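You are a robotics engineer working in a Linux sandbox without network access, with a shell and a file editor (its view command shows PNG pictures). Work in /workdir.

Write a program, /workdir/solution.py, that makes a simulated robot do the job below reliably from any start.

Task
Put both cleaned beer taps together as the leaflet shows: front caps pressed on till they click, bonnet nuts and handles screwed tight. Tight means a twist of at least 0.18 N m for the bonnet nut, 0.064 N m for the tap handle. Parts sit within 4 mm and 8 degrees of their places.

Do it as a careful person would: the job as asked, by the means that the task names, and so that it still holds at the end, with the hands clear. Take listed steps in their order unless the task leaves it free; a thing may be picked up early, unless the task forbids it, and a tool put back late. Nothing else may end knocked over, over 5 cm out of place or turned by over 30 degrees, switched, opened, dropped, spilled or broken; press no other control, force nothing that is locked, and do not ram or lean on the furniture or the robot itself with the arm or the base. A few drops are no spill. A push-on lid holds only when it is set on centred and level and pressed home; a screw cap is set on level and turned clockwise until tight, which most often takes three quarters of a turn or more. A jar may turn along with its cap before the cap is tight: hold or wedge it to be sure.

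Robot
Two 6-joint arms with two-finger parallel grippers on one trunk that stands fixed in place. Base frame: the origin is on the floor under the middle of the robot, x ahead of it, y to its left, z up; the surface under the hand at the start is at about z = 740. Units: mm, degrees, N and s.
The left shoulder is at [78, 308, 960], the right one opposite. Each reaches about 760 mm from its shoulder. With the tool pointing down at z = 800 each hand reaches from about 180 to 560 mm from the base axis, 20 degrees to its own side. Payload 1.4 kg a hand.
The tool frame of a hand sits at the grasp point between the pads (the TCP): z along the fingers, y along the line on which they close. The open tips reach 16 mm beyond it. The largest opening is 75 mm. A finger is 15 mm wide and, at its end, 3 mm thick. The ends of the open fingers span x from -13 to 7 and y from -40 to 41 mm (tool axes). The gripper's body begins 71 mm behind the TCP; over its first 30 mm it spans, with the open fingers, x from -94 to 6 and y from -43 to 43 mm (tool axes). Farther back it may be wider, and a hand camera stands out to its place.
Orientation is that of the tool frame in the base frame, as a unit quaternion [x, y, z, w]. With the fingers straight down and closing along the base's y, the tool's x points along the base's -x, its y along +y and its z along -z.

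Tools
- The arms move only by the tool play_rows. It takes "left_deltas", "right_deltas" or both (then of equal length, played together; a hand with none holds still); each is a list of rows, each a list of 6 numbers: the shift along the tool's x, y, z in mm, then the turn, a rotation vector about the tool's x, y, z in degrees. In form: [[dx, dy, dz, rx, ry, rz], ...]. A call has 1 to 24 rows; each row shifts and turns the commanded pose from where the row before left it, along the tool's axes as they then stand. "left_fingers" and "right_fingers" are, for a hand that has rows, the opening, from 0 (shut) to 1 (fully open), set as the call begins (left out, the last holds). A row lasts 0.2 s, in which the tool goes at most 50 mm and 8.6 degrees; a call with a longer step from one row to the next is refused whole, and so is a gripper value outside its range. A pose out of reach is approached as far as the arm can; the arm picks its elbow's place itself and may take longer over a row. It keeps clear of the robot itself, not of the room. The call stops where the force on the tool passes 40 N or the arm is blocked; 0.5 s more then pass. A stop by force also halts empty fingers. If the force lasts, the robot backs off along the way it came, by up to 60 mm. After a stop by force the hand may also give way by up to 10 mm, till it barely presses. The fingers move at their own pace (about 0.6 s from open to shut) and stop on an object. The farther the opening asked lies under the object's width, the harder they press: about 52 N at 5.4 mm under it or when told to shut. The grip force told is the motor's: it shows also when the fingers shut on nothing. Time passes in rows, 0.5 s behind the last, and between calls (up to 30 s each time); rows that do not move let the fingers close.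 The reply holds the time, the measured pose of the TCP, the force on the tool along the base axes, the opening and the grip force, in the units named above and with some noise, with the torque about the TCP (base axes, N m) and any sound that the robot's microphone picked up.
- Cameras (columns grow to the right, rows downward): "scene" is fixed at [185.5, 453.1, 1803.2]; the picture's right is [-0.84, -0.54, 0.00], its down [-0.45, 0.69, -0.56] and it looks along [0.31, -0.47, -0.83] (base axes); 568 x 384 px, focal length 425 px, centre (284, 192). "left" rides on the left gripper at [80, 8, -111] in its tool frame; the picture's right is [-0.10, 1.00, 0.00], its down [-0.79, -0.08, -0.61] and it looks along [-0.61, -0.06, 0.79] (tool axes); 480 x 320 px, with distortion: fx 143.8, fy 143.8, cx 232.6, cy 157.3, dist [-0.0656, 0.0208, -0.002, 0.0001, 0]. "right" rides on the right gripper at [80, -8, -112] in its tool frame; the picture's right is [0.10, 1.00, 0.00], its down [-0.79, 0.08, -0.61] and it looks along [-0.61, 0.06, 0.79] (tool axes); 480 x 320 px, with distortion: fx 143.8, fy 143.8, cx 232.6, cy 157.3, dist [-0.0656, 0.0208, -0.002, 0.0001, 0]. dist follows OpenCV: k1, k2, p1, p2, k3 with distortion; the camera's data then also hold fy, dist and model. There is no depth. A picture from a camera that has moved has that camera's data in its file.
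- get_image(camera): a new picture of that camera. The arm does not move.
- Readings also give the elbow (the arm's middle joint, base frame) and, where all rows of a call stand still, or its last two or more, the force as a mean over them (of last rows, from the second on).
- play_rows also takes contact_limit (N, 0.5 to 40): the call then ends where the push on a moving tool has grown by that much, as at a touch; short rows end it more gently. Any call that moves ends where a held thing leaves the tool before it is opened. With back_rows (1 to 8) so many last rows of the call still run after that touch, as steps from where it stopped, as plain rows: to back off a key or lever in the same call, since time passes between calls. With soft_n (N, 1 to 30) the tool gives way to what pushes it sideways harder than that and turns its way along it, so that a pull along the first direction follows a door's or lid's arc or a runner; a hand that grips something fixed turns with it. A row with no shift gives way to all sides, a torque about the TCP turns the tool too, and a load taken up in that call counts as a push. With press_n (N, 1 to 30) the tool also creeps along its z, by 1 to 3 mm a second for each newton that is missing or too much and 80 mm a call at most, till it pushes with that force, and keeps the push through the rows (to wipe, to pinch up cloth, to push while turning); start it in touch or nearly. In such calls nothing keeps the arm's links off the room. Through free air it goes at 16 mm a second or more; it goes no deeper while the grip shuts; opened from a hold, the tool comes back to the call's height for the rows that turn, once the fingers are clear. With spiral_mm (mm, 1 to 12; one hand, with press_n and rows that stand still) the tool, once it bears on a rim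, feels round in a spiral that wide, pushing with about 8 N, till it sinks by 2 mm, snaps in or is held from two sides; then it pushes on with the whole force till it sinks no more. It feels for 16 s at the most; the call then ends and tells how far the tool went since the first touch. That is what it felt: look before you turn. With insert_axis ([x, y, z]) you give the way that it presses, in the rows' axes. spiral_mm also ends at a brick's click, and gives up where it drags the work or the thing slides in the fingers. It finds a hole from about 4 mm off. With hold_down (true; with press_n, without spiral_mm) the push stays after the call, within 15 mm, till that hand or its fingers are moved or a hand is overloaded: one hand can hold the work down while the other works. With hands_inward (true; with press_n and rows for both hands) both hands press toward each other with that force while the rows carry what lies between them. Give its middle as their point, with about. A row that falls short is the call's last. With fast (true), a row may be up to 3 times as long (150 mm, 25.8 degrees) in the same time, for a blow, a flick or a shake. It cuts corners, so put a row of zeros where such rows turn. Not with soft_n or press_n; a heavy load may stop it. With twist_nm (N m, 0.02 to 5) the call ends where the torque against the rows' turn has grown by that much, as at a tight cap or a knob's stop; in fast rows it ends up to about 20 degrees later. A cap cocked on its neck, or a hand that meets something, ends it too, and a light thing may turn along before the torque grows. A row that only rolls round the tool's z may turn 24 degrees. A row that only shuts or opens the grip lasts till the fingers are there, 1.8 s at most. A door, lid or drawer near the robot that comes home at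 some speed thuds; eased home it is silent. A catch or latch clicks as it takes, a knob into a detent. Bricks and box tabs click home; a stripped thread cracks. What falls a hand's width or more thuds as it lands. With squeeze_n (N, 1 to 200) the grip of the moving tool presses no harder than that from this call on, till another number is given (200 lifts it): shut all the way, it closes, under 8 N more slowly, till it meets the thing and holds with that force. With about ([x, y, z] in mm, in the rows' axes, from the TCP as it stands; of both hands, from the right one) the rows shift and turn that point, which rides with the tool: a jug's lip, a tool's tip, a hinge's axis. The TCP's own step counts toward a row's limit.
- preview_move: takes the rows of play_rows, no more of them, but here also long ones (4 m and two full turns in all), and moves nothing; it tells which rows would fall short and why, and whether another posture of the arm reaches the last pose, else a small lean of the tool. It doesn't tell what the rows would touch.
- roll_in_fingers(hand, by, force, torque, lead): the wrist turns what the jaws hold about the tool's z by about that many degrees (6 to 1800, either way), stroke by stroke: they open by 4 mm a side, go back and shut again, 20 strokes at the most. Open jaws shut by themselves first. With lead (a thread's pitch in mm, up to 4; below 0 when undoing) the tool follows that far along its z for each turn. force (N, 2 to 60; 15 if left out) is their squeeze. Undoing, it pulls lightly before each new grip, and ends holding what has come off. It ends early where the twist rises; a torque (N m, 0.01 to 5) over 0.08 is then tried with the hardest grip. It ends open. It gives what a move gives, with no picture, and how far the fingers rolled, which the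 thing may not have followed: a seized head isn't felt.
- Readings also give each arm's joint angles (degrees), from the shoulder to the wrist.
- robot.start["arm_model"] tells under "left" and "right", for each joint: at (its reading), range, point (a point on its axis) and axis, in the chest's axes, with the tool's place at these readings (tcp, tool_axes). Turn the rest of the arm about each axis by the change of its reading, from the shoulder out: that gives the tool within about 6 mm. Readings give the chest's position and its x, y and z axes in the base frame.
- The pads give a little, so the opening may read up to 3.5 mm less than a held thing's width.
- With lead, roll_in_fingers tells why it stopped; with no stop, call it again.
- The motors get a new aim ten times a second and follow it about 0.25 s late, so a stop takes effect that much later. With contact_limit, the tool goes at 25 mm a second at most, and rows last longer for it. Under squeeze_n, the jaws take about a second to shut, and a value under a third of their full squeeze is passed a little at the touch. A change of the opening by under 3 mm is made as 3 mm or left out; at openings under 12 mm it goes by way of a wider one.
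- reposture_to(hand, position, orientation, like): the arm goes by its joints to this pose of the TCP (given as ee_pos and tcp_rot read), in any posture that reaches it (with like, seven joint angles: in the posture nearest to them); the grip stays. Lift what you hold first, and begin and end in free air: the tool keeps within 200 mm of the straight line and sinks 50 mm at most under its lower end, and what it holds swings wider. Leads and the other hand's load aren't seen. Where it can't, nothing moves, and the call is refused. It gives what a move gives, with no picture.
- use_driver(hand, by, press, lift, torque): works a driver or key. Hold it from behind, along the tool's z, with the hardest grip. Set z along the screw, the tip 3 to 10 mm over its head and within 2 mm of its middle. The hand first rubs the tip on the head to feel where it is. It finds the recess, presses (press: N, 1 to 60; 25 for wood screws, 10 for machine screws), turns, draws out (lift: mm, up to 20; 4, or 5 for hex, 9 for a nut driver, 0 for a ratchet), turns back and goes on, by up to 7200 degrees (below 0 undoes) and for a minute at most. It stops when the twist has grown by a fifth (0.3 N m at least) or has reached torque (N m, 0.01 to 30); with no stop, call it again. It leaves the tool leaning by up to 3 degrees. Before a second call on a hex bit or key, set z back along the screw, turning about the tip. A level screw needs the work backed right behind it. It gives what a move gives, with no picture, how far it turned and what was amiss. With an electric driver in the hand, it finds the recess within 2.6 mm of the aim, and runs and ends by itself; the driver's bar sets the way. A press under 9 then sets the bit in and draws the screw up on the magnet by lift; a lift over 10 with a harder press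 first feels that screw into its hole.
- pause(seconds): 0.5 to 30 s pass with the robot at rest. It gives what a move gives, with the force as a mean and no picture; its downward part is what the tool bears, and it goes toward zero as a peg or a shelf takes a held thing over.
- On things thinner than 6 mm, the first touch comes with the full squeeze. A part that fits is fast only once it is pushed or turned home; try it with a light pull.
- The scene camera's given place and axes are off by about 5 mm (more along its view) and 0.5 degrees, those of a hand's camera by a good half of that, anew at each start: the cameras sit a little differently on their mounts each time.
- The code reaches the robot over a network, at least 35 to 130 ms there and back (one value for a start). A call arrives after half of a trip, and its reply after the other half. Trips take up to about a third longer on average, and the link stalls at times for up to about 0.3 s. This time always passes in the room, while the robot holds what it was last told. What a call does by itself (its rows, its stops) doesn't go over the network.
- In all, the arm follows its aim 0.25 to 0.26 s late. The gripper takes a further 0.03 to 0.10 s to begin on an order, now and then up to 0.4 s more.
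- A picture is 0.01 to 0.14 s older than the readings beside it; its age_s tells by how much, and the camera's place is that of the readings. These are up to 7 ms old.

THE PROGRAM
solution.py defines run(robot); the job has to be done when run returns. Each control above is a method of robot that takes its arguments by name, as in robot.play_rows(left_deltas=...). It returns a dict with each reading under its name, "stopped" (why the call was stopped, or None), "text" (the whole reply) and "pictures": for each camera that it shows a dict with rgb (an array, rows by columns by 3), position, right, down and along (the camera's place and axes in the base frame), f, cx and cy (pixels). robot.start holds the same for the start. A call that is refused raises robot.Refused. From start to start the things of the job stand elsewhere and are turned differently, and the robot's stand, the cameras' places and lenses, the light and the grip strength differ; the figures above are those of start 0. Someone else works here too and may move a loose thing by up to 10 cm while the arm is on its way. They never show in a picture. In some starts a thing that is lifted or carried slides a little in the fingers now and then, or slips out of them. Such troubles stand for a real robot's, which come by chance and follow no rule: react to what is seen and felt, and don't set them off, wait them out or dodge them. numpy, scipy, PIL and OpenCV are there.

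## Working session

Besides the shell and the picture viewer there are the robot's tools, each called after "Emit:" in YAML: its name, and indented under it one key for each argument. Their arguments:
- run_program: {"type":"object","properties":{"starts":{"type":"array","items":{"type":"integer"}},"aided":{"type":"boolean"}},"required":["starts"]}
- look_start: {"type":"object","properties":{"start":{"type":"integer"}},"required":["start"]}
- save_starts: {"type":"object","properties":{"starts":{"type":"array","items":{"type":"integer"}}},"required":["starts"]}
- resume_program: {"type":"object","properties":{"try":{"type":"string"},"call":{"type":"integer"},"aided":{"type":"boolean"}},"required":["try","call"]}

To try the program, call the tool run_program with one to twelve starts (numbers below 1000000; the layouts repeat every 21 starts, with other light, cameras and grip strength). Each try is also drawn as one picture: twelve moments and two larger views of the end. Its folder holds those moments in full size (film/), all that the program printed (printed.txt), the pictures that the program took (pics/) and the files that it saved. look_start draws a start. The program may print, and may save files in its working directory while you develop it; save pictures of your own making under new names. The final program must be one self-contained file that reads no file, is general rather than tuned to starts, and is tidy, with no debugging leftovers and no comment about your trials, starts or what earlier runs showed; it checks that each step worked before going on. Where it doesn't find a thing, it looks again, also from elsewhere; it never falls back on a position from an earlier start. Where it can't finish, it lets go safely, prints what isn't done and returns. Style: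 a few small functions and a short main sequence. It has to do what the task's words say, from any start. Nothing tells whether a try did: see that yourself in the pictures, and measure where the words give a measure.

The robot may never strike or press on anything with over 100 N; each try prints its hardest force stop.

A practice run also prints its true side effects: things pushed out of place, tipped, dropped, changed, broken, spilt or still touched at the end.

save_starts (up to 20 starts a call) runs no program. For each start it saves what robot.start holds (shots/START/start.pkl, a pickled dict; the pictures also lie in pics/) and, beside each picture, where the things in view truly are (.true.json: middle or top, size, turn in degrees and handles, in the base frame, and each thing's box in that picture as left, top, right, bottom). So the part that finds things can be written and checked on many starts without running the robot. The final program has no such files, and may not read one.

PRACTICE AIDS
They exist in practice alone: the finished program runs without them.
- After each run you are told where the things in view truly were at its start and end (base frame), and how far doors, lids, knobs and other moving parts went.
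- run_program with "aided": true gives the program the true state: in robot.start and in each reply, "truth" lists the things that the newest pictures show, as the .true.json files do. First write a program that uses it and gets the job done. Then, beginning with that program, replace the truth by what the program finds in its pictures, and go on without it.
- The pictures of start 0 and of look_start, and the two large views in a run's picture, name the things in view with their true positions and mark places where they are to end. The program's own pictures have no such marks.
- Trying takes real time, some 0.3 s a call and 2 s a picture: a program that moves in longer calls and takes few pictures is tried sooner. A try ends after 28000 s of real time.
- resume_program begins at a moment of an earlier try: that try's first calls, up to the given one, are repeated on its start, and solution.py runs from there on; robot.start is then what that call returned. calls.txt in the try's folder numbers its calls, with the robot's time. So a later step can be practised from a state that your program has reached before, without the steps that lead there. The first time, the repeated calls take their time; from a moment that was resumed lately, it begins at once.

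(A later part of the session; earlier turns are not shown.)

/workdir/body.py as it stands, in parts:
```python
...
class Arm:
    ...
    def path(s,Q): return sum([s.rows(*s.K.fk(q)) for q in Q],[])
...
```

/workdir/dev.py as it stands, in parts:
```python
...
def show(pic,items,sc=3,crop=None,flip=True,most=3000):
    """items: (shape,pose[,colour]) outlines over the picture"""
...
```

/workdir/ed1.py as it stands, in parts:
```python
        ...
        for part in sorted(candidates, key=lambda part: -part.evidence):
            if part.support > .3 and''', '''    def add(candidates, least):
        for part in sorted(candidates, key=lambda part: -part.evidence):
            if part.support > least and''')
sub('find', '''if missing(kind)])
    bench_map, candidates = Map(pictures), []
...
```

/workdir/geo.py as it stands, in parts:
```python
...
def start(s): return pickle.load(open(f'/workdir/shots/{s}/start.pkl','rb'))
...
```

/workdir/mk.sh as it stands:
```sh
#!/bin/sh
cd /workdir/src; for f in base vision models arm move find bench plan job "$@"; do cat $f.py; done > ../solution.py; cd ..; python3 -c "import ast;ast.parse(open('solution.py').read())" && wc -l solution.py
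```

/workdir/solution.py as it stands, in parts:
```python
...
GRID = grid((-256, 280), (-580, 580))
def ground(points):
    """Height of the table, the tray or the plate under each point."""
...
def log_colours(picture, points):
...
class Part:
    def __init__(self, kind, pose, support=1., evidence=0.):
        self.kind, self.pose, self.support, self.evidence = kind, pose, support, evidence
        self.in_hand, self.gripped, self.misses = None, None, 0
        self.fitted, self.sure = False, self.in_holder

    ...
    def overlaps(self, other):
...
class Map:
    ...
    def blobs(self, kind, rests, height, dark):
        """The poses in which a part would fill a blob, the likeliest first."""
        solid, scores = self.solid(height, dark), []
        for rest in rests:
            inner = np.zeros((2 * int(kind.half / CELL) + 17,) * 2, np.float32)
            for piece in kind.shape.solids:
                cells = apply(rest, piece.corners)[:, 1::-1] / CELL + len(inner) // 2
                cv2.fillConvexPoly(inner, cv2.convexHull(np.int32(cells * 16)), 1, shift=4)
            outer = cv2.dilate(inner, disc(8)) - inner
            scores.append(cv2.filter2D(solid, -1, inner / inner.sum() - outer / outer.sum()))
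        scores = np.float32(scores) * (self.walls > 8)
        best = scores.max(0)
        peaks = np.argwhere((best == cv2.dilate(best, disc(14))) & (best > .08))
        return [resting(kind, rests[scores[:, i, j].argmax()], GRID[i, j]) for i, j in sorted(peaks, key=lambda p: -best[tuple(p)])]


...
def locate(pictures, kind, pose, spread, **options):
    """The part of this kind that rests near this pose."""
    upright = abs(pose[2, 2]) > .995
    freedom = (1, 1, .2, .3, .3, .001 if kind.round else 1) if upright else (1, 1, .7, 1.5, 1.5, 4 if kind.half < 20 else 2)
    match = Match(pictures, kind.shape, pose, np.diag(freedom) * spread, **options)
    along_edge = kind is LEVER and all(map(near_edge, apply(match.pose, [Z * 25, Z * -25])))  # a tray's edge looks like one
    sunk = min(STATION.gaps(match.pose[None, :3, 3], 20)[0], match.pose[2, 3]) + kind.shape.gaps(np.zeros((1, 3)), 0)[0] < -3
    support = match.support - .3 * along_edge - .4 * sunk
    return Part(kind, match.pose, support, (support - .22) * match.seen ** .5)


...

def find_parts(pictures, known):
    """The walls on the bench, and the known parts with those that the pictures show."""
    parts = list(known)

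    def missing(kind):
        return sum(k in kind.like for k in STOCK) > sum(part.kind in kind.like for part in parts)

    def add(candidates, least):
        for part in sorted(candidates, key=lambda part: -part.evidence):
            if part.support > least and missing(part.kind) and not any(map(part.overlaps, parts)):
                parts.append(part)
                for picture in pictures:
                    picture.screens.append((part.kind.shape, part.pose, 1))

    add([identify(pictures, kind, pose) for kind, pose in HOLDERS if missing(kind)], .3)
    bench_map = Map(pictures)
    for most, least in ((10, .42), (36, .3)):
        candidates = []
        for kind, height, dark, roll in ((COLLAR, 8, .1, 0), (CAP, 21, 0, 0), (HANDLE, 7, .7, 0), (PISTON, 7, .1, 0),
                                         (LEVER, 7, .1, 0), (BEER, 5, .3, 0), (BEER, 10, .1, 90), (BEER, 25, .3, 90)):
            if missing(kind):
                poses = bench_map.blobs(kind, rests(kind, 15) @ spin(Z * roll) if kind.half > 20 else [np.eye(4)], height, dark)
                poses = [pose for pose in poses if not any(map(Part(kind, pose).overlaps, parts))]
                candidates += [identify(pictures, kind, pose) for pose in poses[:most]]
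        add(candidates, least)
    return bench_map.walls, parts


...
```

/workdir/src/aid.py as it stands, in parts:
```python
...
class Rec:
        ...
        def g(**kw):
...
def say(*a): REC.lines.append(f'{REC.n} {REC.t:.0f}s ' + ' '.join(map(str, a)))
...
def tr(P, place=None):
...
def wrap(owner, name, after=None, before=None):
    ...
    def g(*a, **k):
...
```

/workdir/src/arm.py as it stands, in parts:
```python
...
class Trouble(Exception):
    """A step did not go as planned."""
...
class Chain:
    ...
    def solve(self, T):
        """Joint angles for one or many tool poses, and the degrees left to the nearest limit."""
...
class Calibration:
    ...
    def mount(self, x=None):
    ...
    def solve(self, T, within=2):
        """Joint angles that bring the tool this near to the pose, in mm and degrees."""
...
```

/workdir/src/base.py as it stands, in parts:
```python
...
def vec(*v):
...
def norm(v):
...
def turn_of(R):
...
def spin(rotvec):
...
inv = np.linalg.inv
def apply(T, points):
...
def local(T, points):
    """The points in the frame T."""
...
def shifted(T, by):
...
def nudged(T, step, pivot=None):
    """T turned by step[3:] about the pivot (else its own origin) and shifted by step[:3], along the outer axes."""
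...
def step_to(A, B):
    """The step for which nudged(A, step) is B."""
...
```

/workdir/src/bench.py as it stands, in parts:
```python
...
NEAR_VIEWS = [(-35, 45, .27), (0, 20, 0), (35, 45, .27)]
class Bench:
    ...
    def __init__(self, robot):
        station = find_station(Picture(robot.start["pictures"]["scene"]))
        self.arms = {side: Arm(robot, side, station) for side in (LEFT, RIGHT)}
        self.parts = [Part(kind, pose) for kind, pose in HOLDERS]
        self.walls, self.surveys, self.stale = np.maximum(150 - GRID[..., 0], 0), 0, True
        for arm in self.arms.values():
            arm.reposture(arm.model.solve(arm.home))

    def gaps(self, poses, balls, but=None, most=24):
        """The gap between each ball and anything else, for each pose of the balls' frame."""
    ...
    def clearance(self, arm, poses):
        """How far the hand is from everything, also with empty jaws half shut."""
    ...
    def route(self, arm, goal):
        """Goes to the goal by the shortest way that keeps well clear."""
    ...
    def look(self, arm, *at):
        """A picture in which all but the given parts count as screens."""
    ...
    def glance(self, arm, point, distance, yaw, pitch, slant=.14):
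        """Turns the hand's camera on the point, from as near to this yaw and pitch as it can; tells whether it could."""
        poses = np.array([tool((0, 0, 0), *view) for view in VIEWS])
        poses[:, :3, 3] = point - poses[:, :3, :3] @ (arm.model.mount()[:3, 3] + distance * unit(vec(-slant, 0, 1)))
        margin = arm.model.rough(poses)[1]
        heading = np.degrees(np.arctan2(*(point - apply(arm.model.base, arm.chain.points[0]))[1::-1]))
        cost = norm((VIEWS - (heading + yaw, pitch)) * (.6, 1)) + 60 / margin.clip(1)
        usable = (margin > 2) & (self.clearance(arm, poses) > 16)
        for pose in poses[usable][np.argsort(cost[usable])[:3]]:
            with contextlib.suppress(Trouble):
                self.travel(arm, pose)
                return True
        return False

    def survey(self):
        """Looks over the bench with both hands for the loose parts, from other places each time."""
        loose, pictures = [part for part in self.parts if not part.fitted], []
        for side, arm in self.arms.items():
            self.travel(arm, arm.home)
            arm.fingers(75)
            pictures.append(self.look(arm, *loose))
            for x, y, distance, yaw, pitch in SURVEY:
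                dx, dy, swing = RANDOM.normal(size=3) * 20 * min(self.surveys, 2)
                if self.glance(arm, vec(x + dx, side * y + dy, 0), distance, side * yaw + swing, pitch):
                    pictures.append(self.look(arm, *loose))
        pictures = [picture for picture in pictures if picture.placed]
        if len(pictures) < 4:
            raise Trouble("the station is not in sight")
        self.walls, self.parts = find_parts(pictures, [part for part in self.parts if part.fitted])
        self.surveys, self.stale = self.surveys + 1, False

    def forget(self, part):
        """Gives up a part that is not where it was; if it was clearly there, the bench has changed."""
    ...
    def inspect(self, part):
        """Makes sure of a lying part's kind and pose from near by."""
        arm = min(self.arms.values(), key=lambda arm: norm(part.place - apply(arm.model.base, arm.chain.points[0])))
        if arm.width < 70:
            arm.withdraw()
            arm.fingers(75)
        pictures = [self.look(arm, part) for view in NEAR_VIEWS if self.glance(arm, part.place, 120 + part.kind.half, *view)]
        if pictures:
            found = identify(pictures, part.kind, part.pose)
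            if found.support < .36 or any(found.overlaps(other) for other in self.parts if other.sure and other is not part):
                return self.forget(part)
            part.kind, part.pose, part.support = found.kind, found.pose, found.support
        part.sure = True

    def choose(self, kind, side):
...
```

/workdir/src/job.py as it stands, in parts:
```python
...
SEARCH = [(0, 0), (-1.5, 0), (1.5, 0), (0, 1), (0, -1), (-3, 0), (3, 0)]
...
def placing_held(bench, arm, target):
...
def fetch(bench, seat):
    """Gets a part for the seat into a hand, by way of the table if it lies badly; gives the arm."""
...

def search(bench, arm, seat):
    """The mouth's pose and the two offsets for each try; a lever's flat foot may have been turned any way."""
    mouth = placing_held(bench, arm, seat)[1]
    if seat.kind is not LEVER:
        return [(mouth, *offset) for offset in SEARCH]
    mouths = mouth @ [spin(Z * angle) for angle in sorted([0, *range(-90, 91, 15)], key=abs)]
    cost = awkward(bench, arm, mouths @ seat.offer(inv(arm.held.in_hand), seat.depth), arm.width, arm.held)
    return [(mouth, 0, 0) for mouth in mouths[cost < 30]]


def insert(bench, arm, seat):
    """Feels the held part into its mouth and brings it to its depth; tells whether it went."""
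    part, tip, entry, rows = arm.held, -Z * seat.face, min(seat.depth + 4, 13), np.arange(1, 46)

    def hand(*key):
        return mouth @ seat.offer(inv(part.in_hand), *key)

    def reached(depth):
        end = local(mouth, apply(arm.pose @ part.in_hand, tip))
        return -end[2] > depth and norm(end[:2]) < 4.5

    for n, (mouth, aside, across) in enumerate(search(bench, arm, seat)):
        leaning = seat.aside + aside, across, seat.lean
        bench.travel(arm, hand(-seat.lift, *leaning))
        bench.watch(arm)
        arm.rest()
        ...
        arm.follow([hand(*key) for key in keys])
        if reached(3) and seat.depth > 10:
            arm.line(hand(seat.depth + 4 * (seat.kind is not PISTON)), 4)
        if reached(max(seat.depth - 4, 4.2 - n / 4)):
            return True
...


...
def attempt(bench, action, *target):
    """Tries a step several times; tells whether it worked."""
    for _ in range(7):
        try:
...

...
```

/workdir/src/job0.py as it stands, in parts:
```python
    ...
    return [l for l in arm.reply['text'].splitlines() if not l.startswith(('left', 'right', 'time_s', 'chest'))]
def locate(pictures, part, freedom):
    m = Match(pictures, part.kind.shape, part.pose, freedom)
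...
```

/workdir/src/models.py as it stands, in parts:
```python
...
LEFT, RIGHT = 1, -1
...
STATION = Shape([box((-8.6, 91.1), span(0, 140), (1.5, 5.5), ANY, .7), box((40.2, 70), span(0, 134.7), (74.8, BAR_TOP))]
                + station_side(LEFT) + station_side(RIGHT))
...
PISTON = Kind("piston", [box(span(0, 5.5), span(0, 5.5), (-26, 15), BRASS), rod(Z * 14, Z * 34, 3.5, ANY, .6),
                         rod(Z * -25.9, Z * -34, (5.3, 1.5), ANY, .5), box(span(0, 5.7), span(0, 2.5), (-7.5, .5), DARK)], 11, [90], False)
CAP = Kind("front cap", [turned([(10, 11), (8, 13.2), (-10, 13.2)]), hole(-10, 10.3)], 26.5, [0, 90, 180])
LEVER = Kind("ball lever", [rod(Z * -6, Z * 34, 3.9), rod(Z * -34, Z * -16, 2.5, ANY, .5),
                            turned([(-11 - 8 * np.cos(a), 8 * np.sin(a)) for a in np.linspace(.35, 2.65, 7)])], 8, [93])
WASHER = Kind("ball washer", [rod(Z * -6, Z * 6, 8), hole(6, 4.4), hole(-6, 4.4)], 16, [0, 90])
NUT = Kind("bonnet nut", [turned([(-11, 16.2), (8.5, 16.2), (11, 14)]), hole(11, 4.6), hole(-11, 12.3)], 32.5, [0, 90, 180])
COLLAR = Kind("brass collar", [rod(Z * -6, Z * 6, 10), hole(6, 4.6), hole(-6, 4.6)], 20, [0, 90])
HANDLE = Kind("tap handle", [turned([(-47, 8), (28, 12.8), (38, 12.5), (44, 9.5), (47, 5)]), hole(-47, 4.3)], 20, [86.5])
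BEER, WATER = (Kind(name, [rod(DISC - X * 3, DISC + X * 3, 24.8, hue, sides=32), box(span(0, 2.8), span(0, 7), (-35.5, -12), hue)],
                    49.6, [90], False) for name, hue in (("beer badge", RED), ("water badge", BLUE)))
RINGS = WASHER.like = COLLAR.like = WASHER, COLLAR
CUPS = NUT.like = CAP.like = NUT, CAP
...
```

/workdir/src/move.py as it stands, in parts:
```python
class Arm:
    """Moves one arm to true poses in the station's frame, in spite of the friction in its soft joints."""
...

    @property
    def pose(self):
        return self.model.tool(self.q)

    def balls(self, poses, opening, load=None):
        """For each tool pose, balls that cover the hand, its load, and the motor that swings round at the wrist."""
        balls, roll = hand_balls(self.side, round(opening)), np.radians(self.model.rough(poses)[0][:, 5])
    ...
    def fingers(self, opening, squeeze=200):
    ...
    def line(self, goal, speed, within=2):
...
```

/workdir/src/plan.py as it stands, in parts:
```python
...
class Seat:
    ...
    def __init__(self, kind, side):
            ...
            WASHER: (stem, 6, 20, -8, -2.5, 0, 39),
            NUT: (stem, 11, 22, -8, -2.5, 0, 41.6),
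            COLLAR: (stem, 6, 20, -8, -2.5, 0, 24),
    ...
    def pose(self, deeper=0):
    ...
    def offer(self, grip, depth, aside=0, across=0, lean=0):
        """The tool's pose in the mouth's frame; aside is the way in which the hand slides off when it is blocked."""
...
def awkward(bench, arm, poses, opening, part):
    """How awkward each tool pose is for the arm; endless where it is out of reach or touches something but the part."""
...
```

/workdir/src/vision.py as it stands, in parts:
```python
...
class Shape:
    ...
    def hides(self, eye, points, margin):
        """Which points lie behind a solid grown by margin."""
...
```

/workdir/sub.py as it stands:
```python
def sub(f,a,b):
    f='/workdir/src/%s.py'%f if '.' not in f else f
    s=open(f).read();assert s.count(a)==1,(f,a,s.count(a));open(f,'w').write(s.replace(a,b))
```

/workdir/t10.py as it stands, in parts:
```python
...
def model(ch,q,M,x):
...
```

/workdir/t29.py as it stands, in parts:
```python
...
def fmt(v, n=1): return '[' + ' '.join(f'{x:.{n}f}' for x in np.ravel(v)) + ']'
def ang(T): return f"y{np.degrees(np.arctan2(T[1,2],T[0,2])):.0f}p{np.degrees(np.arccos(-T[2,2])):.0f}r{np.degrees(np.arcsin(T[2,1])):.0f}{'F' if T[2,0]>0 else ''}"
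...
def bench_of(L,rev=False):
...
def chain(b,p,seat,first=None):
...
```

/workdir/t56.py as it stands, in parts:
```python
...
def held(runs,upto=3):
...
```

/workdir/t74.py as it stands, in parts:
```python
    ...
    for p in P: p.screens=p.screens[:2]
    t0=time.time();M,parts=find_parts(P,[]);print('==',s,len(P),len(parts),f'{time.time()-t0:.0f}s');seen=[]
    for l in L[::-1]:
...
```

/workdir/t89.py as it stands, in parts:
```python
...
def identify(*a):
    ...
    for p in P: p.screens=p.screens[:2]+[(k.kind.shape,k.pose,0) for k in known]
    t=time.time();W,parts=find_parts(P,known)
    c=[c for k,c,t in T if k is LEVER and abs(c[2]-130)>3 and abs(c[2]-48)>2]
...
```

```bash
cd /workdir && export OMP_NUM_THREADS=1 OPENBLAS_NUM_THREADS=1; mkdir -p old/src10 && cp src/*.py old/src10/ && cat > e.py <<'E'
from sub import sub
sub('find', '''    along_edge = kind is LEVER and all(map(near_edge, apply(match.pose, [Z * 25, Z * -25])))  # a tray's edge looks like one
    sunk = min(STATION.gaps(match.pose[None, :3, 3], 20)[0], match.pose[2, 3]) + kind.shape.gaps(np.zeros((1, 3)), 0)[0] < -3
    support = match.support - .3 * along_edge - .4 * sunk
    return Part(kind, match.pose, support, (support - .22) * match.seen ** .5)
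''', '''    part = Part(kind, match.pose, match.support, match.seen)
    if pictures and not part.in_holder and unlikely(pictures, part):
        part.support -= .3
    return part
''')
sub('find', '''def locate(''', '''def unlikely(pictures, part):
    """Whether a match is sunk into something, has the wrong colour, or is just a tray's edge, which looks like a lever."""
    core = np.outer((0, -.85, .85), Z * part.kind.half)[:3 if part.kind.half > 20 else 1]
    points = apply(part.pose, core)
    if (np.minimum(STATION.gaps(points, 20), points[:, 2] - ground(points)) + part.kind.shape.gaps(core, 0)).min() < -3.5:
        return True
    if part.kind in RINGS + CUPS:
        yellow = [log_colours(picture, apply(part.pose, WASHER.corners * .75)) @ (X - Z) for picture in pictures]
        return (np.percentile(yellow, 75) > .5) != (part.kind is COLLAR)
    return part.kind is LEVER and all(map(near_edge, points))


def locate(''')
sub('find', '''    def __init__(self, kind, pose, support=1., evidence=0.):
        self.kind, self.pose, self.support, self.evidence = kind, pose, support, evidence
''', '''    def __init__(self, kind, pose, support=1., seen=0.):
        self.kind, self.pose, self.support, self.seen = kind, pose, support, seen
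''')
sub('find', '''    @property
    def in_holder(self):''', '''    @property
    def evidence(self):
        return (self.support - .22) * self.seen ** .5

    @property
    def in_holder(self):''')
sub('find', "(self.walls > 8)", "(self.walls > 2 + kind.half)")
sub('find', '''def find_parts(pictures, known):
    """The walls on the bench, and the known parts with those that the pictures show."""''',
'''def find_parts(pictures, known, doubted):
    """The walls on the bench, and the known parts with those that the pictures show; what is like a doubted one counts less."""''')
sub('find', '''    def add(candidates, least):
''', '''    def add(candidates, least):
        for part, other in itertools.product(candidates, doubted):
            part.support -= .08 * (part.kind in other.kind.like and norm(part.place - other.place) < 20)
''')
sub('bench', "[part for part in self.parts if part.fitted])", "[part for part in self.parts if part.fitted], self.doubted)")
sub('bench', "self.walls, self.surveys, self.stale = np.maximum(150 - GRID[..., 0], 0), 0, True", "self.walls, self.surveys, self.stale, self.doubted = np.maximum(150 - GRID[..., 0], 0), 0, True, []")
sub('bench', '''        usable = (margin > 2) & (self.clearance(arm, poses) > 16)
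''', '''        hidden = STATION.hides(point + Z * 8, (poses @ arm.model.mount())[:, :3, 3], -1) & (0 < point[2] < 40)
        usable = (margin > 2) & (self.clearance(arm, poses) > 16) & ~hidden
''')
sub('bench', '''        pictures = [self.look(arm, part) for view in NEAR_VIEWS if self.glance(arm, part.place, 120 + part.kind.half, *view)]
        if pictures:
            found = identify(pictures, part.kind, part.pose)
            if found.support < .36 or any(found.overlaps(other) for other in self.parts if other.sure and other is not part):
                return self.forget(part)
            part.kind, part.pose, part.support = found.kind, found.pose, found.support
        part.sure = True
''', '''        pictures = [self.look(arm, part) for view in NEAR_VIEWS
                    if any(self.glance(arm, part.place, far + part.kind.half, *view) for far in (120, 170, 220, 280))]
        found = identify(pictures, part.kind, part.pose)
        if found.support < .36 or any(found.overlaps(other) for other in self.parts if other.sure and other is not part):
            self.doubted.append(part)
            return self.forget(part)
        part.kind, part.pose, part.support, part.sure = found.kind, found.pose, found.support, True
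''')
sub('plan', "NUT: (stem, 11, 22, -8, -2.5, 0, 41.6),", "NUT: (stem, -7, 40, -8, -2.5, 0, 23.6),")
sub('job', '''def search(bench, arm, seat):
    """The mouth's pose and the two offsets for each try; a lever's flat foot may have been turned any way."""
    mouth = placing_held(bench, arm, seat)[1]
    if seat.kind is not LEVER:
        return [(mouth, *offset) for offset in SEARCH]
    mouths = mouth @ [spin(Z * angle) for angle in sorted([0, *range(-90, 91, 15)], key=abs)]
    cost = awkward(bench, arm, mouths @ seat.offer(inv(arm.held.in_hand), seat.depth), arm.width, arm.held)
    return [(mouth, 0, 0) for mouth in mouths[cost < 30]]


def insert(bench, arm, seat):
    """Feels the held part into its mouth and brings it to its depth; tells whether it went."""
    part, tip, entry, rows = arm.held, -Z * seat.face, min(seat.depth + 4, 13), np.arange(1, 46)

    def hand(*key):
        return mouth @ seat.offer(inv(part.in_hand), *key)

    def reached(depth):
        end = local(mouth, apply(arm.pose @ part.in_hand, tip))
        return -end[2] > depth and norm(end[:2]) < 4.5

    for n, (mouth, aside, across) in enumerate(search(bench, arm, seat)):
''', '''def reached(arm, seat, depth):
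    """Whether the held part's leading end is this deep in the seat's mouth."""
    end = local(seat.mouth, apply(arm.pose @ arm.held.in_hand, -Z * seat.face))
    return -end[2] > depth and norm(end[:2]) < 4.5


def feel_for_slot(bench, arm, seat, mouth):
    """Turns the lever to and fro on the piston until its flat foot sinks into the slot; gives the mouth, turned with it."""
    mouths, hand = mouth @ [spin(Z * angle) for angle in np.r_[15:90:15, 90:-91:-15]], seat.offer(inv(arm.held.in_hand), 7)
    for turned in mouths[awkward(bench, arm, mouths @ hand, arm.width, arm.held) < 40]:
        if reached(arm, seat, 4):
            break
        bench.look(arm)
        arm.line(turned @ hand, 14)
        mouth = turned
    return mouth


def insert(bench, arm, seat):
    """Feels the held part into its mouth and brings it to its depth; tells whether it went."""
    part, lever, rows = arm.held, seat.kind is LEVER, np.arange(1, 46)
    mouth, entry = placing_held(bench, arm, seat)[1], 7 if lever else min(seat.depth + 4, 13)

    def hand(*key):
        return mouth @ seat.offer(inv(part.in_hand), *key)

    for n, (aside, across) in enumerate(SEARCH[:2] if lever else SEARCH):
''')
sub('job', "@ part.in_hand, tip)\n        keys", "@ part.in_hand, -Z * seat.face)\n        keys")
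sub('job', '''        if reached(3) and seat.depth > 10:
''', '''        if lever:
            mouth = feel_for_slot(bench, arm, seat, mouth)
        if reached(arm, seat, 3) and seat.depth > 7:
''')
sub('job', "if reached(max(", "if reached(arm, seat, max(")
sub('job', "for _ in range(7):", "for _ in range(9):")
E
PYTHONPATH=. python3 e.py; sed -i 's/find_parts(P,\[\])/find_parts(P,[],[])/' t71.py; sed -i 's/find_parts(P,known)/find_parts(P,known,[])/' t89.py; grep -n find_parts t74.py; (python3 t71.py 0 2 035 034 > o1.txt 2>&1 &  python3 t71.py 1 2 035 034 > o2.txt 2>&1; wait); cat o1.txt o2.txt | cut -c1-170; python3 t89.py
```

```text
13:    t0=time.time();M,parts=find_parts(P,[]);print('==',s,len(P),len(parts),f'{time.time()-t0:.0f}s');seen=[]
034_start152 26s 16 16
034_start157 56s 16 16 front cap>front cap d1.8 s0.40
034_start161 47s 16 16 ball lever>ball lever d2.0 s0.41
034_start168 21s 16 16 ball lever>ball lever d0.8 s0.37
034_start170 25s 16 16
034_start172 60s 16 16
035_start192 54s 16 16
035_start214 44s 16 16
035_start235 51s 16 16
035_start256 34s 16 16
035_start277 34s 16 16
034_start154 28s 16 16
034_start159 47s 16 16
034_start164 29s 16 16
034_start169 35s 16 16
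034_start171 27s 16 16
034_start193 50s 16 16
035_start213 24s 16 16
035_start234 45s 16 16
035_start255 19s 16 16
035_start276 46s 16 16
035_start297 22s 16 16
Still running in the background as job /tmp/bash_jobs.1000/574d23852b64 (pid 11551).
```

```bash
cd /workdir && sleep 100; cat /tmp/bash_jobs.1000/574d23852b64/stdout | tail -7 | cut -c1-200; cat t29.py
```

```text
035_start297 22s 16 16
034_start152 24s [ -67. -180.   10.] [ -64. -182.    8.]s0.39e3.0w232 [ -67. -167.    6.]s0.35e2.3w236 [  18. -422.    4.]s0.39e1.5w156 [  52. -296.    7.]s0.39e1.5w117 [ 33. 403.  12.]s0.31e1.4w400
034_start168 25s [-98. 325.  17.] [-97. 325.  17.]s0.42e3.1w400 [-96. 325.  17.]s0.41e2.9w400 [  13. -224.   19.]s0.38e2.8w143 [-151.  403.    5.]s0.43e2.1w400 [-180. -223.    2.]s0.35e1.8w337
034_start170 23s [ -69. -188.   11.] [ -69. -188.   12.]s0.46e3.9w264 [  52. -313.    8.]s0.37e1.3w126 [ 115. -440.    5.]s0.31e1.1w42 [   2. -490.    6.]s0.27e0.6w151 [  53. -257.    7.]s0.28e0.6w132
034_start159 17s [-58. -94.   7.] [-58. -95.   7.]s0.51e4.6w210 [  85. -125.   15.]s0.32e1.3w62 [ 53. 245.   7.]s0.33e0.8w163 [  52. -253.    8.]s0.29e0.8w112 [ 21. 204.   9.]s0.23e0.1w203
034_start164 22s [ -61. -124.    7.] [ -60. -125.    7.]s0.44e3.3w252 [-110. -428.    8.]s0.30e0.9w217 [-137.  202.    7.]s0.27e0.7w400 [-113. -430.    9.]s0.27e0.7w220 [-85. 203.   8.]s0.27e0.6w400
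034_start172 28s [ -67. -185.   11.] [ -66. -185.   10.]s0.50e4.0w304 [ -68. -185.   12.]s0.38e2.4w308 [ -10. -342.   21.]s0.32e1.4w240 [ 82. 125.   6.]s0.33e1.2w324 [  53. -356.    6.]s0.32e1.0w176
"""t29.py THRESHOLD L...: planner on true layouts; a trailing r reverses lying handles and caps"""
from dev import *
use('base','vision','models','arm','move','find','bench','plan','job')
import geo,os
from layouts import layout
def fmt(v, n=1): return '[' + ' '.join(f'{x:.{n}f}' for x in np.ravel(v)) + ']'
def ang(T): return f"y{np.degrees(np.arctan2(T[1,2],T[0,2])):.0f}p{np.degrees(np.arccos(-T[2,2])):.0f}r{np.degrees(np.arcsin(T[2,1])):.0f}{'F' if T[2,0]>0 else ''}"
R27=['027_start%d'%s for s in (45,46,49,50,51,53,54,57,58,61)]
KINDS = {'valve piston': PISTON, 'front cap': CAP, 'ball lever': LEVER, 'ball washer': WASHER, 'bonnet nut': NUT, 'brass collar': COLLAR, 'tap handle': HANDLE}
HIDDEN={4:(66,-171),7:(90,234),8:(151,125),11:(10,421),12:(114,354),16:(13,168)}
Arm.reposture=lambda *a:None
runs={int(r.split('start')[1])%21:r for r in R27+R28}
def walls(L):
    return pickle.load(open(f'cache/{runs.get(L,runs[9])}.pkl','rb'))[0]
def bench_of(L,rev=False):
    class R: start=pickle.load(open(f'shots/{L}/start.pkl','rb'))
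    O=geo.off(L)+(555,-100,740);globals()['find_station']=lambda p:frame(O)
    b=Bench(R());b.walls=walls(L);b.parts=[p for p in b.parts if p.kind in(LEVER,)+BADGES]
    for t in layout(L):
        k=KINDS.get(t['name'])
        if k in(None,LEVER): continue
        c=t['centre']-O;yaw=t['yaw']+90;tilt=t['tilt']
        if k is PISTON: tilt=90
        if k is CAP or (k is HANDLE and tilt>45): yaw=(yaw+90)%180-90+180*rev
        if k in RINGS and 10<tilt<80: yaw=t['yaw']
        if k in RINGS and tilt==180: tilt=0
        if tilt==0: yaw=0
        b.parts.append(Part(k,shifted(spin(Z*yaw)@spin(-Y*tilt),c)))
    if L in HIDDEN: b.parts.append(Part(WASHER,frame((*HIDDEN[L],6))))
    for side in(1,-1):
        if not any(p.kind is PISTON and p.place[1]*side>0 for p in b.parts): b.parts.append(Part(*HOLDERS[0 if side>0 else 4]))
    return b
def chain(b,p,seat,first=None):
    o=f'{seat.name} {fmt(p.place,0)} {fmt(p.pose[:3,2])}'
    for k in range(4):
        plan=first if first and not k else plan_fetch(b,p,seat)
        if plan.arm is None: o+=' NONE';break
        g=plan.grip;T=placing(b,plan.arm,p,g.tool,g.hold.width,plan.target)[1]
        o+=f' | {plan.cost:.0f} {plan.arm.name[0]} g{g.cost:.0f} w{g.hold.width} {"" if norm(g.away-Z*30)<1 else fmt(g.away,0)}{ang(plan.pose@g.tool)}>{ang(T@g.tool)}'
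        if plan.target is seat: break
        p.pose=plan.target.pose;o+=f' to {fmt(p.place[:2],0)}{fmt(p.pose[:3,2])}t{plan.target.tilt}'
        if first: break
    return o,k,plan
if __name__=='__main__':
  for A in sys.argv[2:]:
    L=int(A.rstrip('r'));b=bench_of(L,A[-1]=='r');t=time.time();out=[]
    for p in cramped(b):
        seat=Seat(p.kind,1 if p.place[1]>0 else -1);out.append('CRAMPED '+chain(b,p,seat,best_plan(b,p,p.pose,free_spots(b,p,seat.side)))[0])
    for action,seat in leaflet():
        if action is screw:
            a,poses=plan_strokes(b,seat.part,vec(*seat.mouth[:2,3],THREADS[seat.kind][0]))
            seat.part.pose=seat.pose(THREADS[seat.kind][1])
            if len(poses)<13 or sys.argv[1]=='0': out.append(f'screw {seat.name} {a.name} {ang(poses[0])} {len(poses)}')
        if action is push_home: seat.part.pose=seat.pose(27)
        if action is not put_on: continue
        c=[p for p in b.parts if not p.fitted and p.kind is seat.kind]
        if not c: out.append('missing '+seat.name);seat.part=Part(seat.kind,seat.pose());continue
        p=seat.part=max(c,key=lambda p:seat.side*p.place[1])
        o,k,plan=chain(b,p,seat)
        if k or plan.cost>float(sys.argv[1]): out.append(o)
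        p.pose=seat.pose();p.fitted=True
    print(f'L{A} {time.time()-t:.0f}s',*out,sep='\n  ',flush=True)
```

```bash
cd /workdir && export OMP_NUM_THREADS=1 OPENBLAS_NUM_THREADS=1; sed -i 's/part.support -= .3$/part.support -= .5/' src/find.py; cat > t92.py <<'E'
from t29 import *
def run_(a,path,relax=True): a.q=path[-1]
Arm.run=run_
for L in map(int,sys.argv[1:]):
    b=bench_of(L);out=[]
    for a in b.arms.values(): a.q=a.model.solve(a.home)
    for p in b.parts:
        if p.in_holder: continue
        arm = min(b.arms.values(), key=lambda arm: norm(p.place - apply(arm.model.base, arm.chain.points[0])));o=[]
        for view in NEAR_VIEWS:
            far=next((far for far in (120,170,220,280) if b.glance(arm,p.place,far+p.kind.half,*view)),None);o.append((far,ang(arm.pose)))
        if any(f!=120 for f,_ in o): out.append(f'{p.kind.name}{fmt(p.place,0)} {arm.name} {o}')
    print(L,*out,sep='\n  ',flush=True)
E
(python3 t92.py 3 0 1 2 5 6 7 8 9 10 > o1.txt 2>&1 & python3 t92.py 4 11 12 13 14 15 16 17 18 19 > o2.txt 2>&1; wait); cat o1.txt o2.txt | cut -c1-170
```

```text
3
  ball washer[34 86 12] left [(220, 'y-50p50r-0'), (220, 'y-40p60r0'), (220, 'y-20p60r-0')]
  bonnet nut[-40 -291 21] right [(170, 'y-30p30r0'), (120, 'y70p70r0'), (170, 'y40p40r-0')]
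0
  bonnet nut[-35 288 21] left [(170, 'y-50p50r-0'), (120, 'y-90p10r-0'), (170, 'y20p50r-0')]
1
  bonnet nut[-34 250 21] left [(170, 'y-30p40r0'), (120, 'y-60p30r0'), (170, 'y30p40r0')]
  brass collar[-17 -128 9] right [(170, 'y0p60r0'), (170, 'y50p50r0'), (170, 'y60p50r0')]
2
  ball washer[-47 -6 6] right [(170, 'y0p50r0'), (170, 'y20p70r0'), (170, 'y30p60r0')]
5
6
7
8
  brass collar[99 -282 6] right [(170, 'y-30p50r-0'), (170, 'y0p50r-0'), (170, 'y40p50r-0')]
  ball washer[151 125 6] left [(220, 'y-60p60r-0'), (120, 'y-40p50r-0'), (220, 'y-60p60r-0')]
9
  ball washer[-46 58 6] right [(170, 'y0p50r-0'), (170, 'y20p60r-0'), (170, 'y50p50r-0')]
  ball washer[47 -192 8] right [(170, 'y60p30r-0'), (170, 'y-40p30r-0'), (170, 'y60p30r-0')]
10
  ball washer[-60 76 6] left [(170, 'y-60p50r-0'), (170, 'y-30p60r-0'), (170, 'y10p50r-0')]
  brass collar[-43 -138 6] right [(170, 'y-10p50r0'), (120, 'y60p60r0'), (170, 'y50p40r0')]
4
  brass collar[139 28 6] left [(None, 'y30p25r0'), (220, 'y-50p40r0'), (None, 'y-50p40r0')]
  ball washer[66 -171 6] right [(170, 'y50p50r0'), (170, 'y80p50r0'), (170, 'y50p50r0')]
11
12
  front cap[-21 -289 23] right [(170, 'y-80p30r-0'), (120, 'y30p70r-0'), (170, 'y40p50r-0')]
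13
  brass collar[-66 4 6] left [(170, 'y-60p60r0'), (170, 'y-40p40r-0'), (170, 'y-0p50r-0')]
  front cap[-24 -309 23] right [(170, 'y-20p40r0'), (120, 'y50p60r0'), (170, 'y30p40r-0')]
14
  bonnet nut[-32 251 21] left [(170, 'y-50p40r0'), (120, 'y-60p30r0'), (170, 'y20p40r0')]
15
16
  ball washer[-46 -72 6] right [(170, 'y-10p50r-0'), (170, 'y20p60r-0'), (170, 'y60p50r-0')]
  ball washer[13 168 6] left [(170, 'y-60p40r-0'), (170, 'y-20p50r-0'), (170, 'y-0p50r-0')]
17
  ball washer[-32 252 16] left [(170, 'y-50p50r0'), (120, 'y-70p30r0'), (170, 'y10p50r0')]
18
  bonnet nut[-40 -298 21] right [(170, 'y-30p40r0'), (120, 'y-40p60r0'), (170, 'y40p40r0')]
19
  ball washer[-28 12 8] left [(170, 'y-10p60r0'), (170, 'y-0p70r0'), (170, 'y-0p60r0')]
```

```bash
cd /workdir && cat > e.py <<'E'
from sub import sub
sub('bench', "found = identify(pictures, part.kind, part.pose)\n", "found = identify(pictures, part.kind, part.pose) if pictures or part.misses else part\n")
sub('aid', "surveys=b.surveys,", "surveys=b.surveys, doubted=[],")
sub('aid', "dict(surveys=st['surveys'],", "dict(doubted=[], surveys=st['surveys'],")
sub('aid', "    wrap(G, 'insert', inserted)\n", "    wrap(G, 'insert', inserted)\n    wrap(G, 'feel_for_slot', lambda r, b, a, s, m: say('  slot', fmt(turn_of(inv(m[:3, :3]) @ r[:3, :3])[2], 0), fmt((a.pose @ a.held.in_hand)[:3, 3]), tr(a.held)))\n")
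E
PYTHONPATH=. python3 e.py; cat > src/e17.py <<'E'

_put_on, _leaflet = put_on, leaflet
def leaflet():
    return [(a, s) for a, s in _leaflet() if a is not screw and s.kind not in (COLLAR, HANDLE)]
def put_on(bench, seat):
    if 'drops' not in vars(REC):
        REC.rng = g = np.random.default_rng(int(abs(REC.start['left_ee_pos'][0] * 10) + abs(REC.start['right_ee_pos'][2] * 1000)))
        side = lambda: int(g.choice((1, -1)))
        REC.drops = [(LEVER, LEFT), (LEVER, RIGHT), (PISTON, side()), [(BEER, LEFT), (WATER, RIGHT)][g.integers(2)], ([CAP, CAP, WASHER, NUT][g.integers(4)], side())]
    if (seat.kind, seat.side) in REC.drops:
        arm = fetch(bench, seat); REC.drops.remove((seat.kind, seat.side)); part = arm.held
        T = placing_held(bench, arm, seat)[1] @ seat.offer(inv(part.in_hand), -seat.lift); u = REC.rng.uniform(-.35, .6)
        if u > 0: bench.route(arm, shifted(nudged(arm.pose, step_to(arm.pose, T) * u), vec(-30, 0, 30) * u))
        say('DROP', seat.name, fmt((arm.pose @ part.in_hand)[:3, 3]))
        arm.fingers(arm.width + 12); arm.line(shifted(arm.pose, vec(-10, 0, 30)), 20, within=99)
        raise Trouble('injected')
    _put_on(bench, seat)
E
./mk.sh aid e17
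```

```text
1745 solution.py
```

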